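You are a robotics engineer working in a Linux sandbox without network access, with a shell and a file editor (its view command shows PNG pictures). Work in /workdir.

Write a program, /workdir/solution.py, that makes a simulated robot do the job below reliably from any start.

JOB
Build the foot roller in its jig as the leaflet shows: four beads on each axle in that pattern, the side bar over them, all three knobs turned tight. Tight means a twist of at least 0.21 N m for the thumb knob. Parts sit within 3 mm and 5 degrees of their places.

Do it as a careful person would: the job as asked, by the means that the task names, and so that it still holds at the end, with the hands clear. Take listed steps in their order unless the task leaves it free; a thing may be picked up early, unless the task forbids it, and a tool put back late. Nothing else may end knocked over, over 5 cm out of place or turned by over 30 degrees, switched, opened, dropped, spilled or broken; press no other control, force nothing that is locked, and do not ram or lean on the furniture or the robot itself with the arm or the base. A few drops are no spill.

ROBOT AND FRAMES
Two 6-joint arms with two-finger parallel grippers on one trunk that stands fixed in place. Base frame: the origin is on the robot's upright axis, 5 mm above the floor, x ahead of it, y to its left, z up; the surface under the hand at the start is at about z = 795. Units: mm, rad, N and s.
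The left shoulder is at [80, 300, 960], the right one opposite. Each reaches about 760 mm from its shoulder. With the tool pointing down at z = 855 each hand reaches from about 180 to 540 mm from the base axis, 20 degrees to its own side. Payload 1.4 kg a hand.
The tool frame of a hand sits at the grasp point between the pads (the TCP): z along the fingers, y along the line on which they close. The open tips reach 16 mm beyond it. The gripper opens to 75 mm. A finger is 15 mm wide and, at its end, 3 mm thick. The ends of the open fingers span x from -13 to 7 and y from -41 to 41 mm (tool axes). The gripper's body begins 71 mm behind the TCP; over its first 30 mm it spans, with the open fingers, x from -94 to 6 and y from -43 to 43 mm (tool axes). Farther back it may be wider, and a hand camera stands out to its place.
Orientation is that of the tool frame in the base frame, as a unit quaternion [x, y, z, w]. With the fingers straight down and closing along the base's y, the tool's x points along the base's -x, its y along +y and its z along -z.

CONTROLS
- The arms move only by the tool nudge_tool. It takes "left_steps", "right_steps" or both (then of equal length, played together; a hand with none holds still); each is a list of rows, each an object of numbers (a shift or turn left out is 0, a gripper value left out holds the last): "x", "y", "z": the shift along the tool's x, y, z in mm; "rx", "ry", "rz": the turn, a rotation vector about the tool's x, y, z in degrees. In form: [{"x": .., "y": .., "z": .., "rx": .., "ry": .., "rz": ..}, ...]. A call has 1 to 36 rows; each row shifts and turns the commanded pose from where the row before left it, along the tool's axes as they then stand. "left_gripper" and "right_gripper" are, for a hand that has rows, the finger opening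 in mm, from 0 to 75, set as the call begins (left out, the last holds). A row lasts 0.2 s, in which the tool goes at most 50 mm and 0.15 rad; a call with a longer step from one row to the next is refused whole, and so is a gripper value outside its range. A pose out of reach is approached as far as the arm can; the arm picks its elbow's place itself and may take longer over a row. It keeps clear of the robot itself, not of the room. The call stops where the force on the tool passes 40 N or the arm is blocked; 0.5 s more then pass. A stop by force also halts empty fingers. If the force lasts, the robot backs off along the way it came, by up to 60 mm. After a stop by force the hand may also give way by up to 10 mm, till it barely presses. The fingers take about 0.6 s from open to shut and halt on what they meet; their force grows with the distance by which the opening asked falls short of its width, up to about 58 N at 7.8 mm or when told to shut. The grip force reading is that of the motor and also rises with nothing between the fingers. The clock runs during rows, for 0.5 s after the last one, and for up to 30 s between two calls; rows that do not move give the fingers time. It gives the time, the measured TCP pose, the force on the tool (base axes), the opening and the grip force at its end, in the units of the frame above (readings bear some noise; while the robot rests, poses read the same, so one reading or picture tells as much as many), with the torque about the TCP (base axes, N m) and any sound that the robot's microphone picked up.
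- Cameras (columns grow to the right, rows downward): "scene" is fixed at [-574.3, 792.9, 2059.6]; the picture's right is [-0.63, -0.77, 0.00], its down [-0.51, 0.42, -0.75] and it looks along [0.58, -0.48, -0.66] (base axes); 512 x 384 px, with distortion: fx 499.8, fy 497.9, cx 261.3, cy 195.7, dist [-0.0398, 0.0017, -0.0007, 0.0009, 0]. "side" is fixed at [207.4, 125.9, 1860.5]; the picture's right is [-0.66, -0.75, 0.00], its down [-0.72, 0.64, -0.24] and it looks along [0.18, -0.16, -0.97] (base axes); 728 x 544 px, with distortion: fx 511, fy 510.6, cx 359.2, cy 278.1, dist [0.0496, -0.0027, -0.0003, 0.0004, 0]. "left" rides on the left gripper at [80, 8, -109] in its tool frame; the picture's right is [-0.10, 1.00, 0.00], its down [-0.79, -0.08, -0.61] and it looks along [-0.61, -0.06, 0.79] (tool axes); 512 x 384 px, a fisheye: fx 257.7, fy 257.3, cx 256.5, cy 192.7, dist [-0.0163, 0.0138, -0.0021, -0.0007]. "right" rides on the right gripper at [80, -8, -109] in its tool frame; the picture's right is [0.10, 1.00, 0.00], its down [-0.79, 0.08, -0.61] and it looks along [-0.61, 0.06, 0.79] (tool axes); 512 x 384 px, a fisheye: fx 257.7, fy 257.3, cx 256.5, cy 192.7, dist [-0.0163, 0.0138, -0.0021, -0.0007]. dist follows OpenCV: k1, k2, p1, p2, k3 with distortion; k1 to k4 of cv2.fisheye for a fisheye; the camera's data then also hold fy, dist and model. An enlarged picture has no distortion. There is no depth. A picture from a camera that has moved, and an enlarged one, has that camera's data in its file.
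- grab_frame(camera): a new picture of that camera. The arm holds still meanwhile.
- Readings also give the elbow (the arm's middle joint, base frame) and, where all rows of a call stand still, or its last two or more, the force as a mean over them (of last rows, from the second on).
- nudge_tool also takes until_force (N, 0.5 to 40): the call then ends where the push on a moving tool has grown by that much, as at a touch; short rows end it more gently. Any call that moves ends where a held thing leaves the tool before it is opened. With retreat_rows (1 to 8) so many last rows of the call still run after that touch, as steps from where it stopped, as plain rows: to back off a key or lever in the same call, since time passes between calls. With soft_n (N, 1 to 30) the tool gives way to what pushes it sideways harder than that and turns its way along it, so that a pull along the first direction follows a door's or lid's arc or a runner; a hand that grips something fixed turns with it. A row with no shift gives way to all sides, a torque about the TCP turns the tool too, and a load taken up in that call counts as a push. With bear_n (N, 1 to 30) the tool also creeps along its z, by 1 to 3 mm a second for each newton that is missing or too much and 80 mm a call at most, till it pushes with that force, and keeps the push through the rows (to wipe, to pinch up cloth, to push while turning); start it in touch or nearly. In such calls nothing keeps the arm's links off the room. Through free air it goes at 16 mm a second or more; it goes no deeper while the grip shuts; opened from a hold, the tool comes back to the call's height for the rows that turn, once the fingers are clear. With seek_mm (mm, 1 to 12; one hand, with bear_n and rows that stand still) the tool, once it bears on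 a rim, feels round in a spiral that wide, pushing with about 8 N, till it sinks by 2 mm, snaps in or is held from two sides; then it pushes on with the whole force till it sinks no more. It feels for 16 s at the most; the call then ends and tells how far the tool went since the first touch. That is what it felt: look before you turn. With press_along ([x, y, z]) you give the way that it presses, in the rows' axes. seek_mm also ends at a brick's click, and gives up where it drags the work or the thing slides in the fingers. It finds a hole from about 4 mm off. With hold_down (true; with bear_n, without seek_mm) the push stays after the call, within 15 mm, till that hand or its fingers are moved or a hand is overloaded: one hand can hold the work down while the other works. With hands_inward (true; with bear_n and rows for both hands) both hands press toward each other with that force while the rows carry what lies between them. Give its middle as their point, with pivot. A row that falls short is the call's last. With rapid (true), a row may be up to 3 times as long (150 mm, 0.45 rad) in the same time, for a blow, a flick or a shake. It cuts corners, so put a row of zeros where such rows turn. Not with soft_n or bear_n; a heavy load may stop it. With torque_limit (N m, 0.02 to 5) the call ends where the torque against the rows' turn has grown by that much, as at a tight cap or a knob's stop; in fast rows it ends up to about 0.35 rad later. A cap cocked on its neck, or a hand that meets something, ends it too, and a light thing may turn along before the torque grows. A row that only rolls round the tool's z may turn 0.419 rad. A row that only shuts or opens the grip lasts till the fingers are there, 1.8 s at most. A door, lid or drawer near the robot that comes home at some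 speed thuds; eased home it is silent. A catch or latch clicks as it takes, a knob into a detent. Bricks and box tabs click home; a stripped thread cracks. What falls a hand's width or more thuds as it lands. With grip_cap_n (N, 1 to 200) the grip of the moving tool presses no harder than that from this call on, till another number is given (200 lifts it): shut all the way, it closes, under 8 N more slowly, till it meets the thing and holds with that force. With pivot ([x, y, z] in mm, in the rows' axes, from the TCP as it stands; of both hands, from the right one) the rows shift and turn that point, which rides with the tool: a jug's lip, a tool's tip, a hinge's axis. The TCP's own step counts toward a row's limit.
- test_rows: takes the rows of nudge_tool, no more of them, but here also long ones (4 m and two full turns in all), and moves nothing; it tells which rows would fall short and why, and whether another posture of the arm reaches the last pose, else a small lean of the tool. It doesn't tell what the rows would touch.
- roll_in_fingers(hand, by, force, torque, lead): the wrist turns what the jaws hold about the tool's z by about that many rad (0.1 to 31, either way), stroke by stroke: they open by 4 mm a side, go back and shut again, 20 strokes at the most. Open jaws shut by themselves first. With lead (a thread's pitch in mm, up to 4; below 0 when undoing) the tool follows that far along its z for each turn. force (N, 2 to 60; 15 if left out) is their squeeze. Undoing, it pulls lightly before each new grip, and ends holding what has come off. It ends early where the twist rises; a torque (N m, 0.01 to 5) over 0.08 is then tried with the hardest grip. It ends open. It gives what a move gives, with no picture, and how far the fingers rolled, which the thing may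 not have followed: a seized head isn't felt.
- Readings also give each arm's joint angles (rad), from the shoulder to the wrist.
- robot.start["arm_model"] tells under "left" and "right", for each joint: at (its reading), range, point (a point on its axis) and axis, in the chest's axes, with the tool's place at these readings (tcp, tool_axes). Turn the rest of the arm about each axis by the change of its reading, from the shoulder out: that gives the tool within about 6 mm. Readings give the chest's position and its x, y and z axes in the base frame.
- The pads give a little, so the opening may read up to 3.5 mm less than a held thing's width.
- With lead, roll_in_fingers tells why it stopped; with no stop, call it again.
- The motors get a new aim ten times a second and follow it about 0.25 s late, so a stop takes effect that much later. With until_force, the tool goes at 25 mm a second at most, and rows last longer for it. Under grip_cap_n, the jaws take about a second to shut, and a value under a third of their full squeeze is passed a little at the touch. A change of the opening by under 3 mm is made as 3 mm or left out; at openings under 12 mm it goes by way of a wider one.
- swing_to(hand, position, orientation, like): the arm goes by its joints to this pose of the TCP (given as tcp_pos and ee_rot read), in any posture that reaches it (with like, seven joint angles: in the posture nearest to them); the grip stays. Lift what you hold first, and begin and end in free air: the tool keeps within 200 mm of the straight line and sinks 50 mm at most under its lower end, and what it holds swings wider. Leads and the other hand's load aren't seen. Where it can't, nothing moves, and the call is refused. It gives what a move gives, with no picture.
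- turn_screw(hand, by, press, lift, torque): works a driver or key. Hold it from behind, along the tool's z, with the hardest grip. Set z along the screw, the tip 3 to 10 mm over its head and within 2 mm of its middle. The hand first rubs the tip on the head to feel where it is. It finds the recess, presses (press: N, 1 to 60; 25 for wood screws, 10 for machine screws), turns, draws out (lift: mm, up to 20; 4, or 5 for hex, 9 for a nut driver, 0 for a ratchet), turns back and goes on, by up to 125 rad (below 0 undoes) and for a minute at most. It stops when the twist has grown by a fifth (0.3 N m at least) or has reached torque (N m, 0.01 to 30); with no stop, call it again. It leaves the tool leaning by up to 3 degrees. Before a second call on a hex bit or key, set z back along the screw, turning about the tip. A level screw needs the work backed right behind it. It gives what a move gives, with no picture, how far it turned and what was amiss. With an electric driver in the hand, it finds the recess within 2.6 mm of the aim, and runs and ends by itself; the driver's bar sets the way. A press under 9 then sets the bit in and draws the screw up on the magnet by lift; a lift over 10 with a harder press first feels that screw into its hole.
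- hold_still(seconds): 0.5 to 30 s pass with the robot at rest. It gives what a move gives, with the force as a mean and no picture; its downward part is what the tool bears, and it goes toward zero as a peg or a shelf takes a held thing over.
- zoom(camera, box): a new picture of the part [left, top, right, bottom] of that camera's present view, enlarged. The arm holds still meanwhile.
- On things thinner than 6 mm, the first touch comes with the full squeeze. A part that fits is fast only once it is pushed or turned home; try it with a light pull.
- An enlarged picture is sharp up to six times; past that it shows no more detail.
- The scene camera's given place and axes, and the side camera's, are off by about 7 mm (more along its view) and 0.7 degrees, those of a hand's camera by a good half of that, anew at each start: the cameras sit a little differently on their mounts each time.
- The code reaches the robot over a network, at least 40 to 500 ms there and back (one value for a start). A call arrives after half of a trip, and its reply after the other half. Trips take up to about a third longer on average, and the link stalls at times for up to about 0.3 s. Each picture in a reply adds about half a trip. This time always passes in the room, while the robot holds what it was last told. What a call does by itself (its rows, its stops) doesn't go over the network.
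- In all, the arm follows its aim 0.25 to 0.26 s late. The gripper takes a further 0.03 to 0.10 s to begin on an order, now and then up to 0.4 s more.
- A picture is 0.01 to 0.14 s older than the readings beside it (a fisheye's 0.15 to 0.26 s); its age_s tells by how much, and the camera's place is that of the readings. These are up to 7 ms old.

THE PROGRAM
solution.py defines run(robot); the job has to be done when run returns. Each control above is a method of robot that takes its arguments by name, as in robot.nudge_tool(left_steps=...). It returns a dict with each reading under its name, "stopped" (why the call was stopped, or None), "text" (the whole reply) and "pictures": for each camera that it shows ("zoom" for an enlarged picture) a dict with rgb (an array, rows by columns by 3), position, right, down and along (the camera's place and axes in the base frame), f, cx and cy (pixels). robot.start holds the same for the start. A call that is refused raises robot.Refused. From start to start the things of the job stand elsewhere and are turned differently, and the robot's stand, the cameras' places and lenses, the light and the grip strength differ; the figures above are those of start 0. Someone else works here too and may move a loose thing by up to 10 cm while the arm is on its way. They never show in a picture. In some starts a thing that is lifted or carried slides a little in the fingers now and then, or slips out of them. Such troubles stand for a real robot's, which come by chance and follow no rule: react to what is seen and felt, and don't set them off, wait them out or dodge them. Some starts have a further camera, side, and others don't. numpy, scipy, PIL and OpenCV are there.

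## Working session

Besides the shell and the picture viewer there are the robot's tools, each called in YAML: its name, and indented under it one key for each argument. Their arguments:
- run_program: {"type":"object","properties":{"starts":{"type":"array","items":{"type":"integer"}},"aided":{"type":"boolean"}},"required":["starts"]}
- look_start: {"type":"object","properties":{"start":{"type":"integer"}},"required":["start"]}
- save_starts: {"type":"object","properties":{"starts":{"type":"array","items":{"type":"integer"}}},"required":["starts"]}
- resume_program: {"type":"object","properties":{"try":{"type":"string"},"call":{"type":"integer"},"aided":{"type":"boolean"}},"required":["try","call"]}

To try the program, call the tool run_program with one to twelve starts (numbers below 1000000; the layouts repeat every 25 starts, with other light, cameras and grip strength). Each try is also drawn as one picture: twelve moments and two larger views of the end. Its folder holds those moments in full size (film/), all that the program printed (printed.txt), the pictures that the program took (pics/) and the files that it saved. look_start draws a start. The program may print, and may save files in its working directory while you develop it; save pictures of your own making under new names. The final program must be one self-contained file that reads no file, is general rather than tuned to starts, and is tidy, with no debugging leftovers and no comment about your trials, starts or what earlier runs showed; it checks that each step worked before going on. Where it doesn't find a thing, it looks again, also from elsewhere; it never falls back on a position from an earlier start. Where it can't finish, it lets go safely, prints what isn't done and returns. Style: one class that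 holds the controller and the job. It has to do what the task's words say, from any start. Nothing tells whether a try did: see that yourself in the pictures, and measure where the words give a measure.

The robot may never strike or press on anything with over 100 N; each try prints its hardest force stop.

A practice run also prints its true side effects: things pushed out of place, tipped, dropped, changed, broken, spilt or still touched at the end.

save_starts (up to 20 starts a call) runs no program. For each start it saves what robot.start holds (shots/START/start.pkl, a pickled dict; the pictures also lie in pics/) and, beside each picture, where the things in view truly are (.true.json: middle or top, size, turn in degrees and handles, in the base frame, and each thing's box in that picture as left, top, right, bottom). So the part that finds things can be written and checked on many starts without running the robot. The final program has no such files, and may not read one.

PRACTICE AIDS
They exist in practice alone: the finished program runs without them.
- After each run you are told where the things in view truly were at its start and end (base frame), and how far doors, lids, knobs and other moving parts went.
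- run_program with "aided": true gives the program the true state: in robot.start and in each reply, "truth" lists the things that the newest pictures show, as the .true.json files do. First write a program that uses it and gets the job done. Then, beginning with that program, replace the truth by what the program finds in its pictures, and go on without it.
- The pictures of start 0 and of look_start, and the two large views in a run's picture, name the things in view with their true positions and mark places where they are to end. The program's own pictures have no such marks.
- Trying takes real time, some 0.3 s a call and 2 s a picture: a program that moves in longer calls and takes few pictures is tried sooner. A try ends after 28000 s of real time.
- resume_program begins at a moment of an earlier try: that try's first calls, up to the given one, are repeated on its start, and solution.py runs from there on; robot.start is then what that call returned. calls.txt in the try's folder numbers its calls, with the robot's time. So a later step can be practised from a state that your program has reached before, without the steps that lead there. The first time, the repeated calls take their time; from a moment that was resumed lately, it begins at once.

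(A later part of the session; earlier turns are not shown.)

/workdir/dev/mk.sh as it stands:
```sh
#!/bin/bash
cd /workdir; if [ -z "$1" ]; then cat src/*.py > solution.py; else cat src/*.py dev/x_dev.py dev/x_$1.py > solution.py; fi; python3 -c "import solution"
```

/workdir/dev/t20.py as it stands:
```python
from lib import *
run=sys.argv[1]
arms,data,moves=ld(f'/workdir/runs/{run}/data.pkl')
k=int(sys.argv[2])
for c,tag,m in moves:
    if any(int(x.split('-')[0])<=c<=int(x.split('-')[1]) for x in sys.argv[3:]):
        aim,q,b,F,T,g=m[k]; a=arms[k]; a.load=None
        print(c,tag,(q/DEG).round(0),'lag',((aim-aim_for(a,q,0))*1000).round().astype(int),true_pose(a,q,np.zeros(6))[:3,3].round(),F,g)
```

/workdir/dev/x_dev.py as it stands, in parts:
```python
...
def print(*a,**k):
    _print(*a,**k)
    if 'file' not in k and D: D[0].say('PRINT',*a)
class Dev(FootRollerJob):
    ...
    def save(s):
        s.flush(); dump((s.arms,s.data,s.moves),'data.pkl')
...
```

View /workdir/v/a.png

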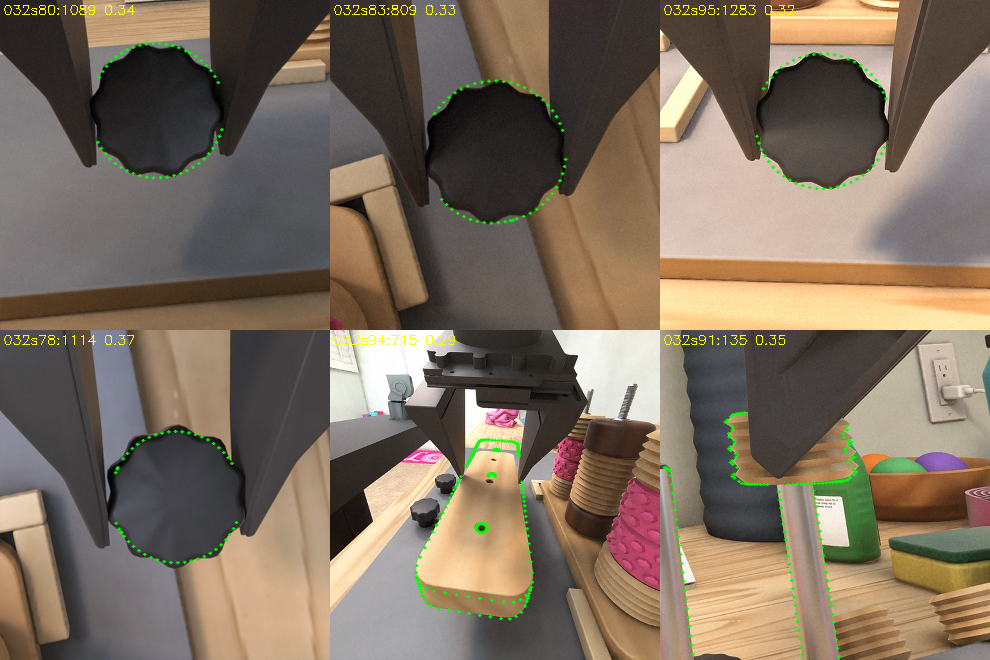

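```bash
cd /workdir && python3 - <<'E'
from PIL import Image
import glob,os
fs=sorted(glob.glob('runs/034_start123/pics/*.png'),key=lambda f:int(os.path.basename(f).split('_')[0]))
fs=[f for f in fs if 350<int(os.path.basename(f).split('_')[0])<480]
r=[f for f in fs if 'right' in f]
ims=[Image.open(f).convert('RGB') for f in [fs[0],r[11],r[13],r[14]]]
W=Image.new('RGB',(1200,900))
for i,im in enumerate(ims):
    im=im.resize((600,int(600*im.height/im.width))) if im.width>im.height*1.1 else im.resize((450,450))
    W.paste(im,(600*(i%2),450*(i//2)))
W.save('v/a.png')
E
```

```text
(no output)
```

View /workdir/v/a.png

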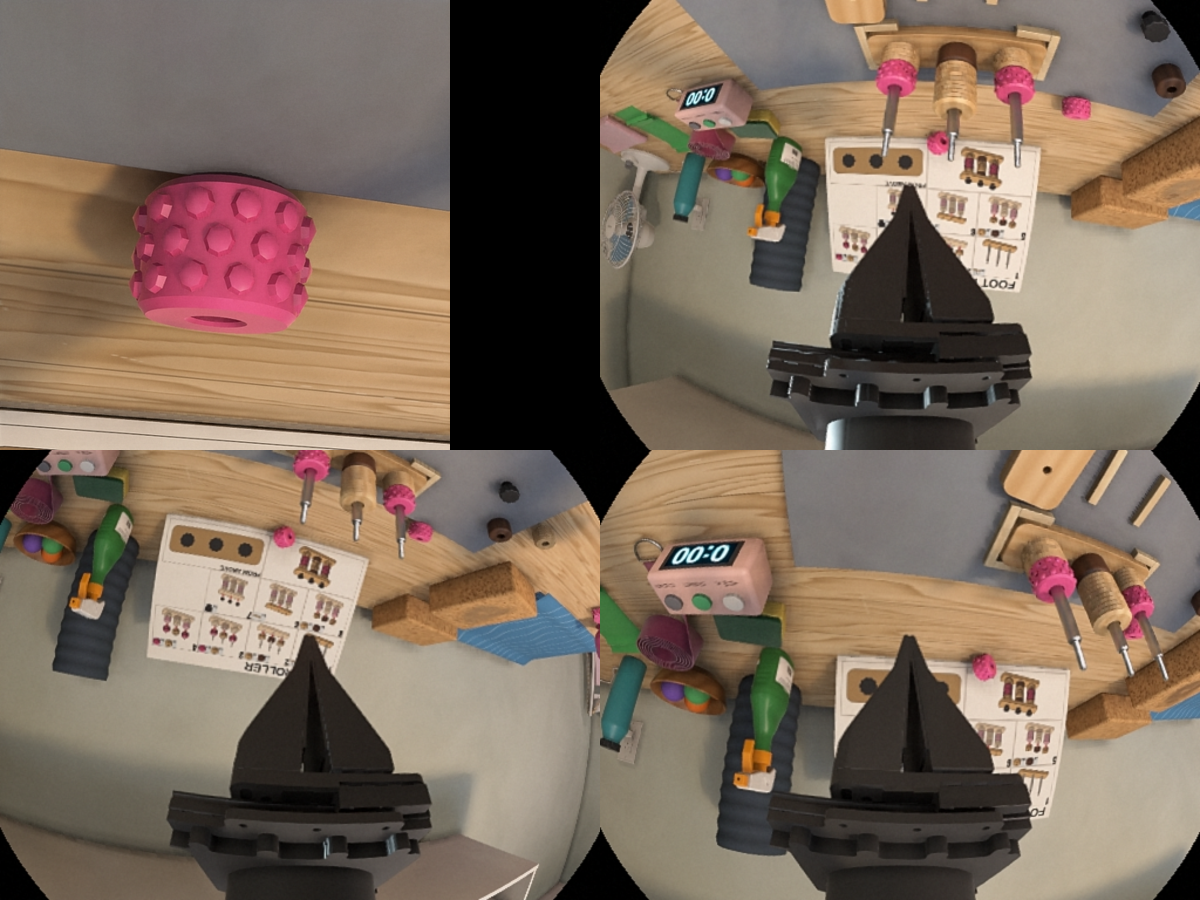

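```bash
cd /workdir && cat > solution.py <<'E'
from PIL import Image
def run(robot):
    r = robot.start
    print({k: r[k] for k in r if k.startswith('right')})
    Image.fromarray(robot.zoom(camera='right', box=[176, 100, 336, 260])['pictures']['zoom']['rgb']).save('grip_r.png')
    Image.fromarray(robot.grab_frame(camera='left')['pictures']['left']['rgb']).save('grip_l.png')
    Image.fromarray(robot.grab_frame(camera='scene')['pictures']['scene']['rgb']).save('grip_s.png')
E
```

```text
(no output)
```

resume_program:
  try: "034_start123"
  call: 318

```text
start 123: the program ran to its end; ended at 610 s after 3 calls; force stops 0; side effects: fr roller21 is still touched; picture: runs/035_start123/film.png
truly, at the start (base frame, mm): grooved roller bead middle [530.0, -203.0, 829.0], turned -86.0 degrees; knobbly roller bead middle [647.0, 232.0, 826.0], turned 104.0 degrees; knobbly roller bead middle [454.0, -342.0, 829.0], turned 55.0 degrees; grooved roller bead middle [387.0, 120.0, 829.0], turned 115.0 degrees; smooth roller bead middle [540.0, 219.0, 829.0], turned -107.0 degrees; grooved roller bead middle [516.0, -280.0, 829.0], turned 96.0 degrees; grooved roller bead middle [366.0, 232.0, 829.0], turned -87.0 degrees; smooth roller bead middle [628.0, -303.0, 829.0], turned -25.0 degrees; grooved roller bead middle [390.0, -240.0, 828.0], turned -62.0 degrees; knobbly roller bead middle [679.0, -180.0, 825.0], turned 89.0 degrees; knobbly roller bead middle [650.0, 138.0, 827.0], turned 7.0 degrees; grooved roller bead middle [487.0, 298.0, 820.0], turned -76.0 degrees; roller side bar middle [442.0, -131.0, 824.0], turned -2.0 degrees; thumb knob middle [404.0, 20.0, 828.0], turned -86.0 degrees; thumb knob middle [386.0, -27.0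, 828.0], turned 80.0 degrees; thumb knob middle [475.0, 150.0, 828.0], turned 12.0 degrees
truly, at the end (base frame, mm): grooved roller bead middle [578.0, -34.0, 897.0], turned -117.0 degrees; knobbly roller bead middle [574.0, 25.0, 871.0], turned 44.0 degrees; knobbly roller bead middle [582.0, -95.0, 871.0], turned 101.0 degrees; grooved roller bead middle [579.0, -34.0, 871.0], turned 75.0 degrees; smooth roller bead middle [540.0, 219.0, 829.0], turned -107.0 degrees; grooved roller bead middle [583.0, -94.0, 845.0], turned 130.0 degrees; grooved roller bead middle [574.0, 25.0, 845.0], turned -125.0 degrees; smooth roller bead middle [578.0, -34.0, 845.0], turned -45.0 degrees; grooved roller bead middle [390.0, -240.0, 828.0], turned -62.0 degrees; knobbly roller bead middle [679.0, -180.0, 825.0], turned 89.0 degrees; knobbly roller bead middle [650.0, 138.0, 827.0], turned 7.0 degrees; grooved roller bead middle [487.0, 298.0, 820.0], turned -76.0 degrees; roller side bar middle [442.0, -131.0, 824.0], turned -2.0 degrees; thumb knob middle [404.0, 20.0, 828.0], turned -86.0 degrees; thumb knob middle [386.0, -27.0, 828.0], turned 80.0 degrees; thumb knob middle [475.0, 150.0, 828.0], turned 12.0 degrees
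{'right_tcp_pos': [676.9, -178.1, 828.7], 'right_ee_rot': [-0.032, 0.918, 0.035, 0.395], 'right_contact_force': [-0.5, 0.4, -0.5], 'right_mean force': [-0.38, -0.21, -0.01], 'right_ft_torque': [-0.03, -0.04, -0.01], 'right_finger_gap': 40.7, 'right_grasp_force': 29.0, 'right_joint angles': [0.202, 1.009, 0.0, 1.103, 0.216, 1.627, 0.108], 'right_elbow': [298.9, -251.0, 1100.9], "right joints allow a turn about the tool's z of": [1.92, -2.094]}
```

```bash
cd /workdir && dev/mk.sh && python3 - <<'E'
from PIL import Image
ims=[Image.open(f'runs/035_start123/grip_{k}.png').convert('RGB') for k in 'rl']
W=Image.new('RGB',(1200,520))
W.paste(ims[0].resize((520,520)),(0,0)); W.paste(ims[1].resize((680,510)),(520,0))
W.save('v/a.png')
E
```

```text
(no output)
```

View /workdir/v/a.png

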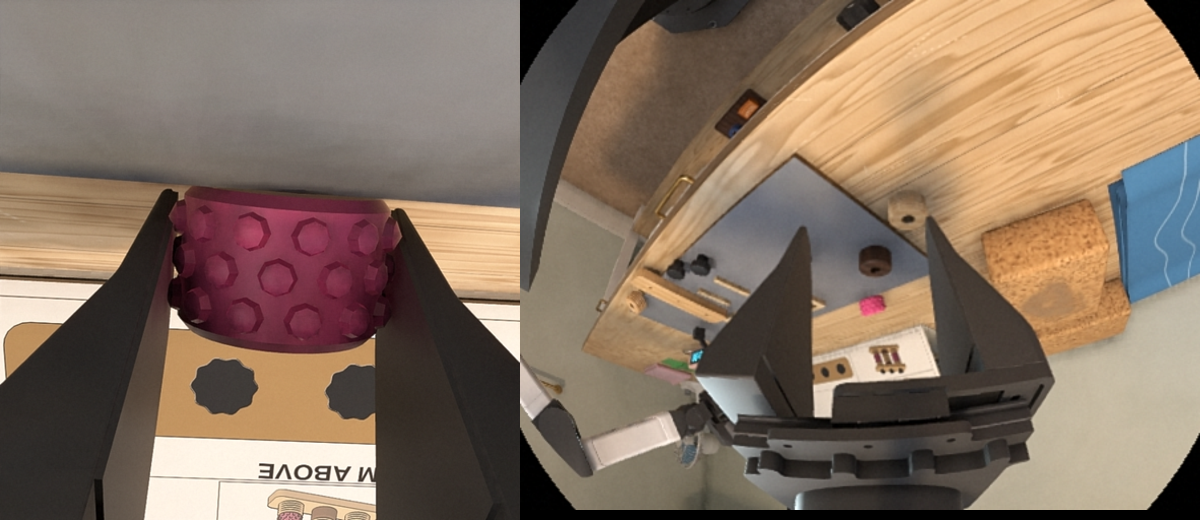

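```bash
cd /workdir && awk -F'[][ ]+' '$2>=462 && $2<=478' runs/033_start75/log.txt | cut -c1-260 | head -30; cd dev; python3 t20.py 033s75 1 464-476 2>&1 | head -30
```

```text
[473 1116]   settle False 6 [-0.4 -0.6 0.4 | 3.8 1.5 7.3]
[475 1120]   fit@466 take 0.71 [-0.6 0.7 0.0 | 1.4 0.2 -1.0]
[475 1120] PRINT Looking again, as the fingers missed the knobbly bead.
Traceback (most recent call last):
  File "/workdir/dev/t20.py", line 3, in <module>
    arms,data,moves=ld(f'/workdir/runs/{run}/data.pkl')
                    ~~^^^^^^^^^^^^^^^^^^^^^^^^^^^^^^^^^
  File "/workdir/dev/lib.py", line 41, in ld
    def ld(p): return Up(open(p,'rb')).load()
                         ~~~~^^^^^^^^
FileNotFoundError: [Errno 2] No such file or directory: '/workdir/runs/033s75/data.pkl'
```

```bash
cd /workdir && awk -F'[][ ]+' '$2>=850 && $2<=1005' runs/033_start81/log.txt | cut -c1-230 | head -70
```

```text
[851 2094]   fit@850 height_of 0.16 [0.3 -0.2 -0.0 | -0.1 0.1 7.1] [  0.1   0.1 121.1] [ 0.9  0.4 -1.2  0.2 -0.9 -1. ]
[851 2094] ABSENT side bar False
[851 2094] take right B(369,-109,25 t0) lean 35 head 88 merit 10.8
[859 2123]   settle True 2 [0.6 0.3 0.7 | -0.7 -0.2 -0.7]
[862 2129]   fit@862 see_load 0.52 [-0.0 0.1 0.0 | -0.7 0.3 -0.6]
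[862 2129]   fit@856 take 0.84 [0.2 0.1 0.2 | -0.2 -0.6 0.9]
[862 2129]  gap 54.6 load [0.1 -0.6 0.8 | -0.4 -0.3 -0.1]
[866 2143]  way lean 36 head 89 2 eye [ 193. -102.  195.]
[869 2144]   fit@868 see_load 0.51 [-0.4 0.3 0.5 | 0.8 0.0 -0.9] [ -0.5   0.9 144.4] [ 1.5  1.  -1.2  1.5 -0.2  0.1]
[870 2148] TEXT right hand out of reach, approached as far as the arm can: row 1 (row 1: the arm would meet the other arm; short by 8.0 mm and 0.017 rad)
[871 2150]   settle False 2 [-0.7 0.8 0.2 | -1.0 -0.5 2.3]
[873 2150]   fit@872 see_load 0.54 [0.0 0.0 -0.1 | 0.0 -0.1 0.1] [ -0.5   0.8 144.4] [ 1.5  0.9 -1.1  1.3 -0.2  0.1]
[874 2154] TEXT right hand out of reach, approached as far as the arm can: row 1 (row 1: the arm would meet the other arm; short by 10.0 mm and 0.017 rad)
[875 2155]   settle False 2 [-0.7 0.8 0.1 | -1.0 -0.6 2.4]
[877 2155]   fit@876 see_load 0.54 [0.0 -0.0 -0.0 | 0.1 -0.0 0.0] [ -0.5   0.7 144.5] [ 1.3  0.9 -1.1  1.4 -0.2  0.1]
[878 2159] TEXT right hand out of reach, approached as far as the arm can: row 1 (row 1: the arm would meet the other arm; short by 9.0 mm and 0.0 rad)
[879 2160]   settle False 2 [-0.7 0.8 0.1 | -0.9 -0.6 2.5]
[881 2160]   fit@880 see_load 0.54 [0.0 0.0 0.0 | -0.1 0.0 0.0] [ -0.5   0.8 144.5] [ 1.4  0.9 -1.1  1.3 -0.2  0.1]
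[882 2164] TEXT right hand out of reach, approached as far as the arm can: row 1 (row 1: the arm would meet the other arm; short by 9.0 mm and 0.0 rad)
[883 2165]   settle False 2 [-0.7 0.8 0.1 | -1.0 -0.6 2.5]
[884 2166] TEXT right hand out of reach, approached as far as the arm can: row 1 (row 1: the arm would meet the other arm; short by 5.0 mm and 0.017 rad)
[885 2167]   sink -0.0 [0.2, -0.4, -2.3]
[887 2167]   fit@886 see_load 0.54 [0.0 0.0 0.0 | 0.0 -0.0 -0.0] [ -0.5   0.8 144.4] [ 1.4  0.9 -1.   1.4 -0.2  0.1]
[891 2176]   stir 4 [0.4 -0.2 -0.3 | -2.2 -0.1 -7.4]
[893 2176]   fit@892 see_load 0.56 [0.2 -0.1 -0.4 | -0.5 0.4 0.5] [ -0.2   3.4 137.7] [ 1.3  0.9 -1.1  0.4  0.4  0.1]
[896 2181]   fit@895 see_load 0.57 [-0.2 0.0 0.1 | 0.1 -0.3 -0.6] [  0.6   0.1 146.8] [ 1.4  0.9 -1.1  0.6  0.  -0.2]
[898 2181]   fit@897 see_load 0.58 [0.0 -0.0 0.0 | -0.0 -0.2 0.0] [  0.4   0.1 146.8] [ 1.4  0.9 -1.   0.5 -0.1 -0.3]
[899 2188] TEXT right hand out of reach, approached as far as the arm can: row 1 (row 1: the arm would meet the other arm; short by 7.0 mm and 0.017 rad)
[900 2189]   settle False 2 [-0.2 0.5 0.2 | -0.6 0.3 1.9]
[902 2189]   fit@901 see_load 0.54 [-0.0 0.1 0.3 | 0.6 -0.0 0.0] [  0.3  -0.  143.9] [ 1.4  0.9 -1.1  1.5 -0.3  0.1]
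[902 2189]   settle True 0 [-0.3 0.5 0.5 | -0.0 0.3 1.9]
[903 2193] TEXT right hand out of reach, approached as far as the arm can: row 1 (row 1: the arm would meet the other arm; short by 4.0 mm and 0.0 rad)
[904 2194]   sink 0.0 [0.1, 0.5, -1.5]
[906 2194]   fit@905 see_load 0.56 [0.1 -0.0 -0.2 | 0.0 0.1 0.0] [  0.4   0.  143.9] [ 1.4  0.9 -1.1  1.2 -0.  -0.2]
[915 2210] TEXT right hand out of reach, approached as far as the arm can: row 2 (row 2: the arm would meet the other arm; short by 4.0 mm and 0.017 rad)
[916 2211]   stir 10 [0.0 -0.3 -1.2 | -2.0 -1.7 -6.2]
[918 2211]   fit@917 see_load 0.52 [0.2 0.2 -0.1 | -2.5 -0.2 0.1] [ -1.7   4.4 137.8] [ 1.3  0.9 -1.1 -1.5 -0.3 -0.3]
[921 2216]   fit@920 see_load 0.55 [-0.1 -0.1 0.3 | 1.7 0.3 -0.1] [ -0.5   0.  143.4] [ 1.4  0.9 -1.1  0.7 -0.  -0.1]
[923 2216]   fit@922 see_load 0.55 [-0.0 0.0 0.0 | 0.0 0.0 -0.0] [ -0.5   0.  143.4] [ 1.4  0.9 -1.2  0.7 -0.  -0.1]
[924 2223] TEXT right hand out of reach, approached as far as the arm can: row 1 (row 1: the arm would meet the other arm; short by 10.0 mm and 0.017 rad)
[925 2224]   settle False 2 [-0.2 0.1 -0.2 | -0.5 -2.1 1.4]
[927 2224]   fit@926 see_load 0.54 [-0.0 0.0 0.1 | 0.1 0.0 -0.0] [ -0.6   0.3 143.4] [ 1.4  0.9 -1.2  0.9 -0.1 -0.1]
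[928 2228] TEXT right hand out of reach, approached as far as the arm can: row 1 (row 1: the arm would meet the other arm; short by 5.0 mm and 0.017 rad)
[929 2229]   settle False 2 [-0.1 0.3 -0.2 | -0.6 -1.8 0.6]
[931 2229]   fit@930 see_load 0.52 [-0.0 0.0 0.1 | -0.0 0.0 -0.3] [ -0.3   0.6 142.3] [ 1.4  0.9 -1.1  0.9 -0.1 -0.2]
[935 2237]   settle True 4 [0.2 0.3 0.1 | -0.6 -0.7 0.5]
[937 2237]   fit@936 see_load 0.56 [0.0 -0.1 -0.2 | 0.3 -0.1 0.2] [  0.7   0.2 142.7] [ 1.5  0.9 -1.1  0.9 -0.1 -0.2]
[939 2243]   settle True 2 [0.3 0.2 0.1 | -0.4 -0.4 0.8]
[940 2246]   sink 6.1 [-2.1, -0.1, -2.6]
[942 2246]   fit@941 see_load 0.56 [0.0 -0.0 -0.1 | -0.2 -0.1 0.2] [  0.8   1.1 136.8] [ 1.3  1.  -1.1  0.7 -0.1 -0.1]
[951 2261]   stir 9 [-0.3 -0.7 -0.3 | -1.4 -3.7 0.8]
[953 2261]   fit@952 see_load 0.52 [0.3 0.1 -0.2 | -2.7 -0.7 0.2] [ -3.7   5.  137.9] [ 1.3  0.9 -1.1 -2.3 -0.7 -0.4]
[956 2266]   fit@955 see_load 0.50 [-0.4 -0.1 0.6 | 2.5 0.1 -0.4] [ -5.1  -0.1 151.9] [ 1.3  1.  -1.1  1.  -0.7 -0. ]
[958 2266]   fit@957 see_load 0.52 [-0.0 -0.1 -0.9 | 0.8 0.0 -0.1] [ -5.1  -0.9 151.8] [ 1.3  1.  -1.1  0.7 -0.5 -0.3]
[968 2285] TEXT right hand out of reach, approached as far as the arm can: row 1 (row 1: the arm would meet the other arm; short by 4.0 mm and 0.017 rad)
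[969 2286]   settle False 11 [-0.4 0.3 -0.5 | -3.5 -2.9 -4.3]
[971 2286]   fit@970 see_load 0.52 [0.2 0.2 0.0 | -0.1 0.7 0.1] [ -3.8   3.6 137.8] [ 1.2  0.9 -1.   0.6 -0.  -0.1]
[977 2297]   settle True 6 [0.3 -0.5 -0.1 | -0.2 -0.3 -0.6]
[979 2297]   fit@978 see_load 0.50 [-0.0 -0.1 0.1 | 1.2 0.1 -0.2] [ -1.7  -0.9 141.2] [ 1.4  0.9 -1.1  2.  -0.2  0.1]
[980 2301]   settle True 1 [0.4 -0.3 0.1 | -0.4 -0.1 -1.0]
[982 2301]   fit@981 see_load 0.52 [0.1 0.2 -0.6 | -3.2 -0.9 0.3] [ -2.7   3.6 141.3] [ 1.4  0.9 -1.1 -2.2 -0.6 -0.3]
[983 2305]   settle True 1 [0.5 -0.5 -0.1 | -0.6 -0.2 0.2]
[984 2308]   sink 7.4 [-2.0, -1.0, -1.4]
[986 2308]   fit@985 see_load 0.57 [-1.6 -0.0 0.6 | 2.6 1.8 -5.4] [ -0.1  -0.5 129.4] [ 1.2  1.  -1.   0.5  0.  -0.1]
[996 2341]  way lean 25 head 25 1 eye [350.  56. 219.]
[998 2347]  way lean 45 head -80 1 eye [ 246. -242.  257.]
[1000 2347]   fit@999 height_of 0.43 [-0.2 -0.0 0.1 | -0.3 -0.4 -0.0] [ -0.5   0.3 114. ] [ 0.2  0.6 -1.  -1.  -1.5  0.3]
[1000 2347] PRESENT side bar True
[1002 2347]   fit@1001 height_of 0.44 [-0.2 0.1 0.1 | -0.4 -0.4 0.0] [ -0.4   0.4 114. ] [ 0.2  0.6 -1.  -0.7 -1.1 -0. ]
[1002 2347] CK STEP 13 thumb knob t=3189
```

```bash
cd /workdir && for d in runs/02[7-9]* runs/03[0-3]*; do [ -f $d/log.txt ] && grep -h "TEXT" $d/log.txt | sed -E 's/.*\(row [0-9]+: ([^;]*);.*/\1/' | sort | uniq -c | sed "s|^|$d|"; done | cut -c1-170 | head -40; cat dev/t20.py; sed -n 1,200p dev/x_dev.py
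```

```text
runs/027_start10      1 [111 205] TEXT heard: thud
runs/027_start10      1 [123 224] TEXT heard: thud
runs/027_start10      1 [137 248] TEXT heard: thud
runs/027_start10      1 [149 268] TEXT heard: thud
runs/027_start10      1 [161 287] TEXT heard: thud
runs/027_start10      1 [183 316] TEXT heard: thud
runs/027_start10      1 [195 336] TEXT heard: thud
runs/027_start10      1 [207 355] TEXT heard: thud
runs/027_start10      1 [220 379] TEXT heard: thud, thud
runs/027_start10      1 [234 405] TEXT heard: thud
runs/027_start10      1 [85 160] TEXT heard: thud, thud
runs/027_start11      1 [113 212] TEXT heard: thud
runs/027_start11      1 [127 235] TEXT heard: thud
runs/027_start11      1 [142 262] TEXT heard: thud
runs/027_start11      1 [156 286] TEXT heard: thud
runs/027_start11      1 [171 312] TEXT heard: thud
runs/027_start11      1 [183 332] TEXT heard: thud
runs/027_start11      1 [195 352] TEXT heard: thud
runs/027_start11      1 [209 376] TEXT heard: thud
runs/027_start11      1 [224 401] TEXT heard: thud, thud, thud
runs/027_start11      1 [238 425] TEXT heard: thud, thud
runs/027_start11      1 [264 471] TEXT heard: thud
runs/027_start11      1 [85 163] TEXT heard: thud
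runs/027_start11      1 [99 188] TEXT heard: thud
runs/027_start13      1 [124 236] TEXT heard: thud
runs/027_start13      1 [139 263] TEXT heard: thud
runs/027_start13      1 [178 330] TEXT heard: thud
runs/027_start13      1 [200 361] TEXT heard: thud
runs/027_start13      1 [246 432] TEXT heard: thud
runs/027_start13      1 [258 454] TEXT heard: thud
runs/027_start13      1 [86 168] TEXT heard: thud
runs/027_start14      1 [100 184] TEXT heard: thud
runs/027_start14      1 [112 204] TEXT heard: thud
runs/027_start14      1 [128 237] TEXT heard: thud
runs/027_start14      1 [142 261] TEXT heard: thud
runs/027_start14      1 [156 285] TEXT heard: thud
runs/027_start14      1 [170 309] TEXT heard: thud
runs/027_start14      1 [189 342] TEXT heard: thud, thud
runs/027_start14      1 [209 376] TEXT heard: thud
runs/027_start14      1 [85 160] TEXT heard: thud
from lib import *
run=sys.argv[1]
arms,data,moves=ld(f'/workdir/runs/{run}/data.pkl')
k=int(sys.argv[2])
for c,tag,m in moves:
    if any(int(x.split('-')[0])<=c<=int(x.split('-')[1]) for x in sys.argv[3:]):
        aim,q,b,F,T,g=m[k]; a=arms[k]; a.load=None
        print(c,tag,(q/DEG).round(0),'lag',((aim-aim_for(a,q,0))*1000).round().astype(int),true_pose(a,q,np.zeros(6))[:3,3].round(),F,g)


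import pickle, time, os, traceback, hashlib
np.set_printoptions(precision=2, suppress=True, linewidth=220)
SHAPES={x.name:x for x in (GROOVED,KNOBBLY,SMOOTH,KNOB,BAR,FRAME)}
def TP(p,az,t): return rigid(tool_turn(az*DEG,t*DEG),p)
def slim(v): return Record(**{k:x for k,x in vars(v).items() if k not in ('tones',)})
def dd(a,b): x=difference(a,b); return '[%.1f %.1f %.1f | %.1f %.1f %.1f]'%(*(x[:3]/DEG),*x[3:])
class Pk(pickle.Pickler):
    def persistent_id(s,o): return o.name if isinstance(o,Record) and hasattr(o,'skin') else None
class Up(pickle.Unpickler):
    def persistent_load(s,n): return SHAPES[n]
def dump(o,p):
    with open(p,'wb') as f: Pk(f).dump(o)
def key_of(r): return hashlib.md5(repr([np.round(r[k],3).tolist() for k in ('left_tcp_pos','right_tcp_pos','left_joint angles')]).encode()).hexdigest()[:10]
def nm(t): return '%s(%.0f,%.0f,%.0f t%.0f)'%(t.shape.name.replace('thumb knob','T').replace('side bar','B')[0],*t.pose[:3,3],np.arccos(np.clip(t.pose[2,2],-1,1))/DEG)
_fit=fit; D=[]
def fit(thing,views,*a,**k):
    f=_fit(thing,views,*a,**k)
    if views and not k.get('group') and all(v.fisheye is None for v in views) and f.score>=getattr(views[0],'best',Record(score=-1)).score:
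        views[0].best=f; views[0].first=getattr(views[0],'first',thing.pose); f.regs=[v.reg for v in views if hasattr(v,'reg')]
        for i,v in enumerate(views):
            v.fits=[Record(shape=t.shape,pose=t.pose,score=f.score) for t in (f,*getattr(v,'known',()))]; v.others=[] if f.regs else list(k.get('others',())); v.start=views[0].first
    return f
_register=register
def register(v,t,known):
    v.raw=v.pose; c=_register(v,t,known); v.reg=(c@t.pose-t.pose)[:3,3]; v.known=[Record(shape=k.shape,pose=k.pose) for k in known]; return c
def tagged(name):
    g=getattr(FootRollerJob,name)
    def w(s,*a,**k):
        old=s.tag; s.tag=(old+'.' if old else '')+name.replace('first_',''); n=len(s.shots)
        try: return g(s,*a,**k)
        finally:
            for v in s.shots[n:]:
                if hasattr(v,'best'):
                    f=v.best; s.say('  fit@%d'%v.call,v.tag.split('.')[-1],'%.2f'%f.score,dd(f.pose,v.first),*([apply(inv(s.frame.pose),f.pose[:3,3]).round(1),np.ravel(f.regs).round(1)] if f.regs else [])); del v.best
            s.tag=old
    setattr(FootRollerJob,name,w)
for _n in ('first_tour','tour','take','see_load','height_of','tighten','enter'): tagged(_n)
_print=print
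def print(*a,**k):
    _print(*a,**k)
    if 'file' not in k and D: D[0].say('PRINT',*a)
class Dev(FootRollerJob):
    SKIP=('robot','reply','f','shots','data','moves','views','kept','t0','resumed')
    def __init__(s, robot):
        s.f=open('log.txt','w'); s.shots=[]; s.data=[]; s.moves=[]; s.calls=0; s.tag=''; s.t0=time.time(); s.resumed=robot.start['clock']>0
        if s.resumed:
            s.robot,s.reply=robot,robot.start; vars(s).update(Up(open(open('/workdir/dev/resume.txt').read().strip(),'rb')).load())
            FootRollerJob.note(s,robot.start)
        else: super().__init__(robot)
        s.L,s.R=s.arms; D.append(s)
    def state(s): return {k:v for k,v in vars(s).items() if k not in s.SKIP}
    def checkpoint(s,name=''):
        st=s.state(); st['lenses']={k:{**v,'rgb':np.broadcast_to(np.zeros((1,1,0),np.uint8),(384,512,0))} for k,v in s.lenses.items()}
        dump(st,'ck_%d.pkl'%s.calls); s.say('CK',name)
    def survey(s):
        if s.resumed: return
        p='/workdir/dev/cache/%s.pkl'%key_of(s.robot.start)
        if CACHE and os.path.exists(p):
            st=Up(open(p,'rb')).load()
            for a,b in zip(s.arms,st['arms']):
                a.faults,a.level,a.stations=b.faults,b.level,b.stations
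                s.play(a,[solve_joints(a,shifted(a.command,[-30,20*a.side,80]))]+[a.stations[-1]]*4,gap=0)
            for k in ('things','frame','clutter'): setattr(s,k,st[k])
        else:
            super().survey()
            try: dump(s.state(),p)
            except OSError: pass
        s.say('frame',s.frame.pose[:3,3],round(bearing(s.frame.pose[:3,0])/DEG),round(s.frame.score,2),getattr(s,'miss',0))
    def find_parts(s,views):
        super().find_parts(views); s.flush(); s.say('parts',' '.join(nm(t)+'/%.2f'%t.score for t in s.things))
    def add(s,part):
        s.flush(); s.checkpoint('STEP %d %s t=%.0f'%(len(s.built),part.shape.name,time.time()-s.t0)); super().add(part)
    def take(s,g):
        s.say('take',g.arm.name,nm(g.thing),'lean %.0f head %.0f merit %.1f'%(np.arccos(-g.grip[2,2])/DEG,bearing(g.tool[:3,2]-g.tool[:3,0])/DEG,g.merit)); super().take(g); s.say(' gap',g.arm.gap,'load',dd(inv(g.arm.load.pose),g.grip) if g.thing.shape is BAR else (g.arm.load.pose[:3,2:].T.ravel()))
    def set_down(s,g): s.say('set_down',nm(g.thing)); super().set_down(g)
    def post(s,o,p,tools):
        super().post(o,p,tools); T=tools[0]
        s.say(' way lean %.0f head %.0f'%(np.arccos(-T[2,2])/DEG,bearing(T[:3,2]-T[:3,0])/DEG),len(tools),'eye',(tool_pose(o)@camera_seat(o))[:3,3].round())
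    def settle(s,a,goal,tol,pivot=(0,0,0),tries=10):
        c=s.calls; ok=super().settle(a,goal,tol,pivot,tries); H=rigid(shift=pivot)
        if not ok or 'tighten' not in s.tag: s.say('  settle',ok,s.calls-c,dd(tool_pose(a)@H,goal@H))
        return ok
    def sink(s,a,*k,**kw):
        x=super().sink(a,*k,**kw); s.say('  sink %.1f'%x,s.reply[a.name+'_contact_force']); return x
    def stir(s,a,g):
        c=s.calls; T=tool_pose(a); super().stir(a,g); s.say('  stir',s.calls-c,dd(tool_pose(a),T))
    def twist(s,a,w,ang,**k):
        x=super().twist(a,w,ang,**k); s.say('  twist %.0f %.2f g %.1f'%(ang/DEG,x,a.gap)); return x
    def say(s,*a): print('[%d %.0f]'%(s.calls,s.reply['clock']),*a,file=s.f,flush=True)
    def note(s,o):
        s.calls+=1; before=[a.joints for a in s.arms]; super().note(o)
        s.moves.append((s.calls,s.tag,[(a.aim,a.joints,b,o[a.name+'_contact_force'],o[a.name+'_ft_torque'],a.gap) for a,b in zip(s.arms,before)]))
        if o['stopped']: s.say('STOP',o['stopped'])
        e=s.extra()
        if e: s.say('TEXT',e)
    def extra(s): return ' | '.join(x for x in s.reply['text'].split('\n') if not x.startswith(('left_','right_','chest','clock','right joints','left joints')))
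    def show(s,a,tag=''):
        h=a.name; s.say(tag,'at',tool_pose(a)[:3,3].round(1),'lag',np.round((a.aim-aim_for(a,a.joints,0))*1000).astype(int),'F',s.reply[h+'_contact_force'],'T',s.reply[h+'_ft_torque'],'g',a.gap,s.reply[h+'_grasp_force'])
    def look(s,*a,**k):
        v=super().look(*a,**k); s.calls+=1; v.tag=s.tag; v.call=s.calls; v.fits=[]; s.shots.append(v); return v
    def flush(s):
        s.kept=[]
        for v in s.shots:
            w=slim(v); w.rgb=cv2.imencode('.jpg',v.rgb,[cv2.IMWRITE_JPEG_QUALITY,97,cv2.IMWRITE_JPEG_SAMPLING_FACTOR,cv2.IMWRITE_JPEG_SAMPLING_FACTOR_444])[1] if v.fisheye is None else cv2.imencode('.png',v.rgb)[1]; w.open=cv2.imencode('.png',v.open)[1]; s.kept.append(w)
        s.shots=[]
        with open('views.pkl','ab') as f: Pk(f).dump(s.kept)
        s.kept=[]
    def save(s):
        s.flush(); dump((s.arms,s.data,s.moves),'data.pkl')
CACHE=False
def run(robot):
    d=Dev(robot)
    try: main(d)
    except Exception: d.say(traceback.format_exc()); print(traceback.format_exc()[-300:])
    finally: d.save()
```

```bash
cd /workdir && sed -n 1,235p src/a_geom.py
```

```text
"""Builds the foot roller in its jig: twelve beads, the side bar and three thumb knobs.

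Lengths are in mm and angles in rad; poses are 4 x 4 matrices. Once the arms are calibrated,
heights count from the table top.
"""
from contextlib import suppress
from itertools import product
from types import SimpleNamespace as Record

import cv2
import numpy as np
from scipy import ndimage, sparse
from scipy.linalg import block_diag
from scipy.optimize import minimize
from scipy.spatial.transform import Rotation

DEG = np.pi / 180
EX, EY, EZ = np.eye(3)


# ---------------------------------------------------------------- poses

def norm(v):
    return np.sqrt(np.sum(np.square(v), axis=-1))


def unit(v):
    return v / (norm(v)[..., None] + 1e-12)


def wrap(angle, period=2 * np.pi):
    return (angle + period / 2) % period - period / 2


def bearing(v):
    return np.arctan2(v[1], v[0])


def angle_between(a, b):
    return np.arccos(np.clip(unit(a) @ unit(b), -1, 1))


def rot(vector):
    return cv2.Rodrigues(np.asarray(vector, float))[0]


def rotvec(matrix):
    return Rotation.from_matrix(matrix).as_rotvec()


def skew(v):
    return np.cross(np.eye(3), np.asarray(v)[..., None, :])


def rigid(turn=None, shift=(0, 0, 0)):
    pose = np.eye(4)
    if turn is not None:
        pose[:3, :3] = turn
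    pose[:3, 3] = shift
    return pose


def inv(pose):
    return rigid(pose[:3, :3].T, -pose[:3, 3] @ pose[:3, :3])


def apply(pose, points):
    return np.asarray(points, float) @ pose[:3, :3].T + pose[:3, 3]


def shifted(pose, shift):
    return rigid(pose[:3, :3], pose[:3, 3] + shift)


def stepped(pose, step):
    """The pose turned about its own origin by step[:3] and shifted by step[3:], in base axes."""
    return rigid(rot(step[:3]) @ pose[:3, :3], pose[:3, 3] + step[3:])


def moved(item, change):
    """A copy of a thing or a view, carried along by a change of pose."""
    return Record(**vars(item) | dict(pose=change @ item.pose))


def difference(pose, origin):
    """The step that leads from origin to pose."""
    return np.r_[rotvec(pose[:3, :3] @ origin[:3, :3].T), pose[:3, 3] - origin[:3, 3]]


def tool_turn(heading, lean):
    """Tool axes for fingers that lean out of the downward vertical toward a heading."""
    return rot(EZ * heading) @ rot(-EY * lean) @ np.diag([-1.0, 1.0, -1.0])


# ---------------------------------------------------------------- arms

LINK_WEIGHTS = np.array([13.7, 9.8, 4.4, 9.8])
JOINT_STIFFNESS = np.array([80, 80, 80, 10, 10, 10]) * 1000.0
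# Expected size of an arm's faults. Rows: joint offsets, gear ratios, sag per N m, backlash,
# the camera's seat (turn, shift), and the tilt of the shoulder's seat with the shift of the readings.
FAULT_SPREAD = np.array([[0.02, 0.02, 0.02, 0.05, 0.05, 0.05],
                         [0.003] * 6,
                         [1e-6, 0.002, 0.002, 0.008, 0.008, 1e-6],
                         [0.003, 0.002, 0.001, 0.001, 0.003, 0.003],
                         [0.006, 0.006, 0.006, 4, 4, 4],
                         [0.002, 0.002, 0.002, 25, 25, 25]])
# The most that a joint makes up for the shift of the readings, which tells as the arm straightens.
SHIFT_LIMIT = 0.145


def make_arm(start, name):
    """Link lengths, joint ranges and the camera's seat, out of the robot's own description."""
    model = start["arm_model"][name]
    points, ranges = np.array(model["point"]), np.array(model["range"])
    forearm, yaw_axis = points[4] - points[3], np.array(model["axis"][5])
    wrist = points[5] + yaw_axis * (yaw_axis @ (points[4] - points[5]))
    arm = Record(
        name=name, side=np.sign(points[0][1]),
        base=np.r_[points[0][:2], points[1][2]] + np.round(start["chest position"], -1),
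        lengths=(norm((points[1] - points[0])[:2]), norm(points[3] - points[1]), norm(forearm),
                 norm(wrist - points[4])),
        bend=model["at"][1] + model["at"][3] - np.arctan2(norm(forearm[:2]), forearm[2]),
        tip=np.array(model["tool_axes"]) @ (model["tcp"] - wrist),
        limits=np.array([[-2.5, 2.5], ranges[1], ranges[3], ranges[4], ranges[5] - np.pi / 2, ranges[6]]),
        faults=np.zeros((6, 6)), level=np.eye(4), slack=np.zeros(6), command=read_pose(start, name),
        gap=start[name + "_finger_gap"], load=None)
    arm.mount = inv(arm.command) @ camera_pose(start["pictures"][name])
    arm.joints = arm.aim = arm.home = solve_joints(arm, arm.command)
    arm.signs = np.sign(np.sum(np.delete(model["axis"], 2, axis=0) * chain(arm, arm.joints)[2], axis=1))
    return arm


def read_pose(reply, name):
    return rigid(Rotation.from_quat(reply[name + "_ee_rot"]).as_matrix(), reply[name + "_tcp_pos"])


def chain(arm, q):
    """The tool's pose, and a point and the direction of each joint's axis."""
    reach, upper, fore, link = arm.lengths
    yaw = rot(EZ * q[0])
    shoulder = arm.base + reach * yaw[:, 0]
    elbow = shoulder + upper * (yaw @ rot(EY * q[1]))[:, 2]
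    knuckle = elbow + fore * (yaw @ rot(EY * (q[1] + q[2] - arm.bend)))[:, 2]
    pitch = yaw @ rot(EY * (q[1] + q[2] + q[3]))
    wrist = knuckle + link * pitch[:, 2]
    turn = pitch @ rot(EX * q[4]) @ rot(EZ * q[5])
    return (rigid(turn, wrist + turn @ arm.tip),
            np.array([arm.base, shoulder, elbow, knuckle, wrist, wrist]),
            np.array([EZ, yaw[:, 1], yaw[:, 1], yaw[:, 1], pitch[:, 0], turn[:, 2]]))


def joint_effects(arm, q, point):
    """How each joint turns the tool and shifts a point that rides with it."""
    _, points, axes = chain(arm, q)
    return np.c_[axes, np.cross(axes, point - points)].T


def read_joints(arm, reply):
    """The joint angles that agree best with both the joint readings and the pose reading."""
    q = arm.signs * (np.delete(reply[arm.name + "_joint angles"], 2) - [0, 0, 0, 0, np.pi / 2, 0])
    pose, weight = chain(arm, q)[0], np.array([0.6] * 3 + [0.005] * 3)
    rows = weight[:, None] * joint_effects(arm, q, pose[:3, 3])
    miss = weight * difference(read_pose(reply, arm.name), pose)
    return q + np.linalg.solve(rows.T @ rows + np.eye(6), rows.T @ miss)


def solve_joints(arm, pose):
    """The joint angles for a tool pose; those of the straight arm if it is too far away."""
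    reach, upper, fore, link = arm.lengths
    wrist = apply(pose, -arm.tip) - arm.base
    yaw = bearing(wrist)
    turn = rot(-EZ * yaw) @ pose[:3, :3]
    swing = -np.arcsin(np.clip(turn[1, 2], -1, 1))
    pitch = np.arctan2(turn[0, 2], turn[2, 2]) % (2 * np.pi)
    roll = bearing((rot(-EX * swing) @ rot(-EY * pitch) @ turn)[:, 0])
    out, up = norm(wrist[:2]) - reach - link * np.sin(pitch), wrist[2] - link * np.cos(pitch)
    elbow = np.arccos(np.clip((out ** 2 + up ** 2 - upper ** 2 - fore ** 2) / (2 * upper * fore), -1, 0.999))
    shoulder = np.arctan2(out, up) - np.arctan2(fore * np.sin(elbow), upper + fore * np.cos(elbow))
    return np.array([yaw, shoulder, elbow + arm.bend, pitch - shoulder - elbow - arm.bend, swing, roll])


def joint_room(arm, q):
    """How far each joint is from the ends of its range, and the elbow from being too straight."""
    return np.r_[q - arm.limits[:, 0], arm.limits[:, 1] - q, (q[2] - arm.bend - 0.2) / 2]


def fault_terms(arm, q, slack):
    """What each joint's offset, gear ratio, sag and backlash are multiplied by in this posture."""
    pose, points, axes = chain(arm, q)
    centres = np.vstack([(points[1:4] + points[2:5]) / 2, points[4] + 70 * pose[:3, 2]])
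    load = np.zeros(6)
    for j in range(1, 5):
        moment = LINK_WEIGHTS[j - 1:] @ (centres[j - 1:] - points[j]) / 1000
        load[j] = moment[0] * axes[j][1] - moment[1] * axes[j][0]
    return np.array([np.ones(6), q, load, -slack])


def friction(arm, q):
    """How far each joint trails its aim: the part that stays, and the part that opposes its motion."""
    load = abs(fault_terms(arm, q, arm.slack)[2])
    return (([0, -2, -15, -2, 0, 0] + q * [0, 0, 8, 4, 1, 0]) / 1000,
            ([5, 6, 3, 7, 11, 9.6] + load * [0, 1.7, 2, 9, 5, 0]) / 1000)


def aim_for(arm, q, way, press=0.0):
    """The aim that brings the joints to q, as each moves its way (-1 to 1) and the tool presses down."""
    stays, opposes = friction(arm, q)
    tool = chain(arm, q)[0]
    torque = -press * joint_effects(arm, q, tool[:3, 3])[5]
    if arm.load:
        torque += arm.load.shape.weight * joint_effects(arm, q, (tool @ arm.load.pose)[:3, 3])[5]
    return q + stays + opposes * way + torque / JOINT_STIFFNESS


def true_joints(arm, q, slack):
    shift = np.linalg.solve(joint_effects(arm, q, arm.base), np.r_[0, 0, 0, arm.faults[5, 3:]])
    return q + np.sum(arm.faults[:4] * fault_terms(arm, q, slack), axis=0) + shift / max(abs(shift).max() / SHIFT_LIMIT, 1)


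def shoulder_seat(arm):
    return arm.level @ rigid(rot(arm.faults[5, :3]), arm.base) @ rigid(shift=-arm.base)


def true_pose(arm, q, slack):
    """Where the tool really is when the motors read q."""
    return shoulder_seat(arm) @ chain(arm, true_joints(arm, q, slack))[0]


def tool_pose(arm):
    return true_pose(arm, arm.joints, arm.slack)


def motor_joints(arm, pose, slack=np.zeros(6), rounds=5):
    """What the motors have to read for the tool really to be at a pose."""
    q = goal = solve_joints(arm, inv(shoulder_seat(arm)) @ pose)
```

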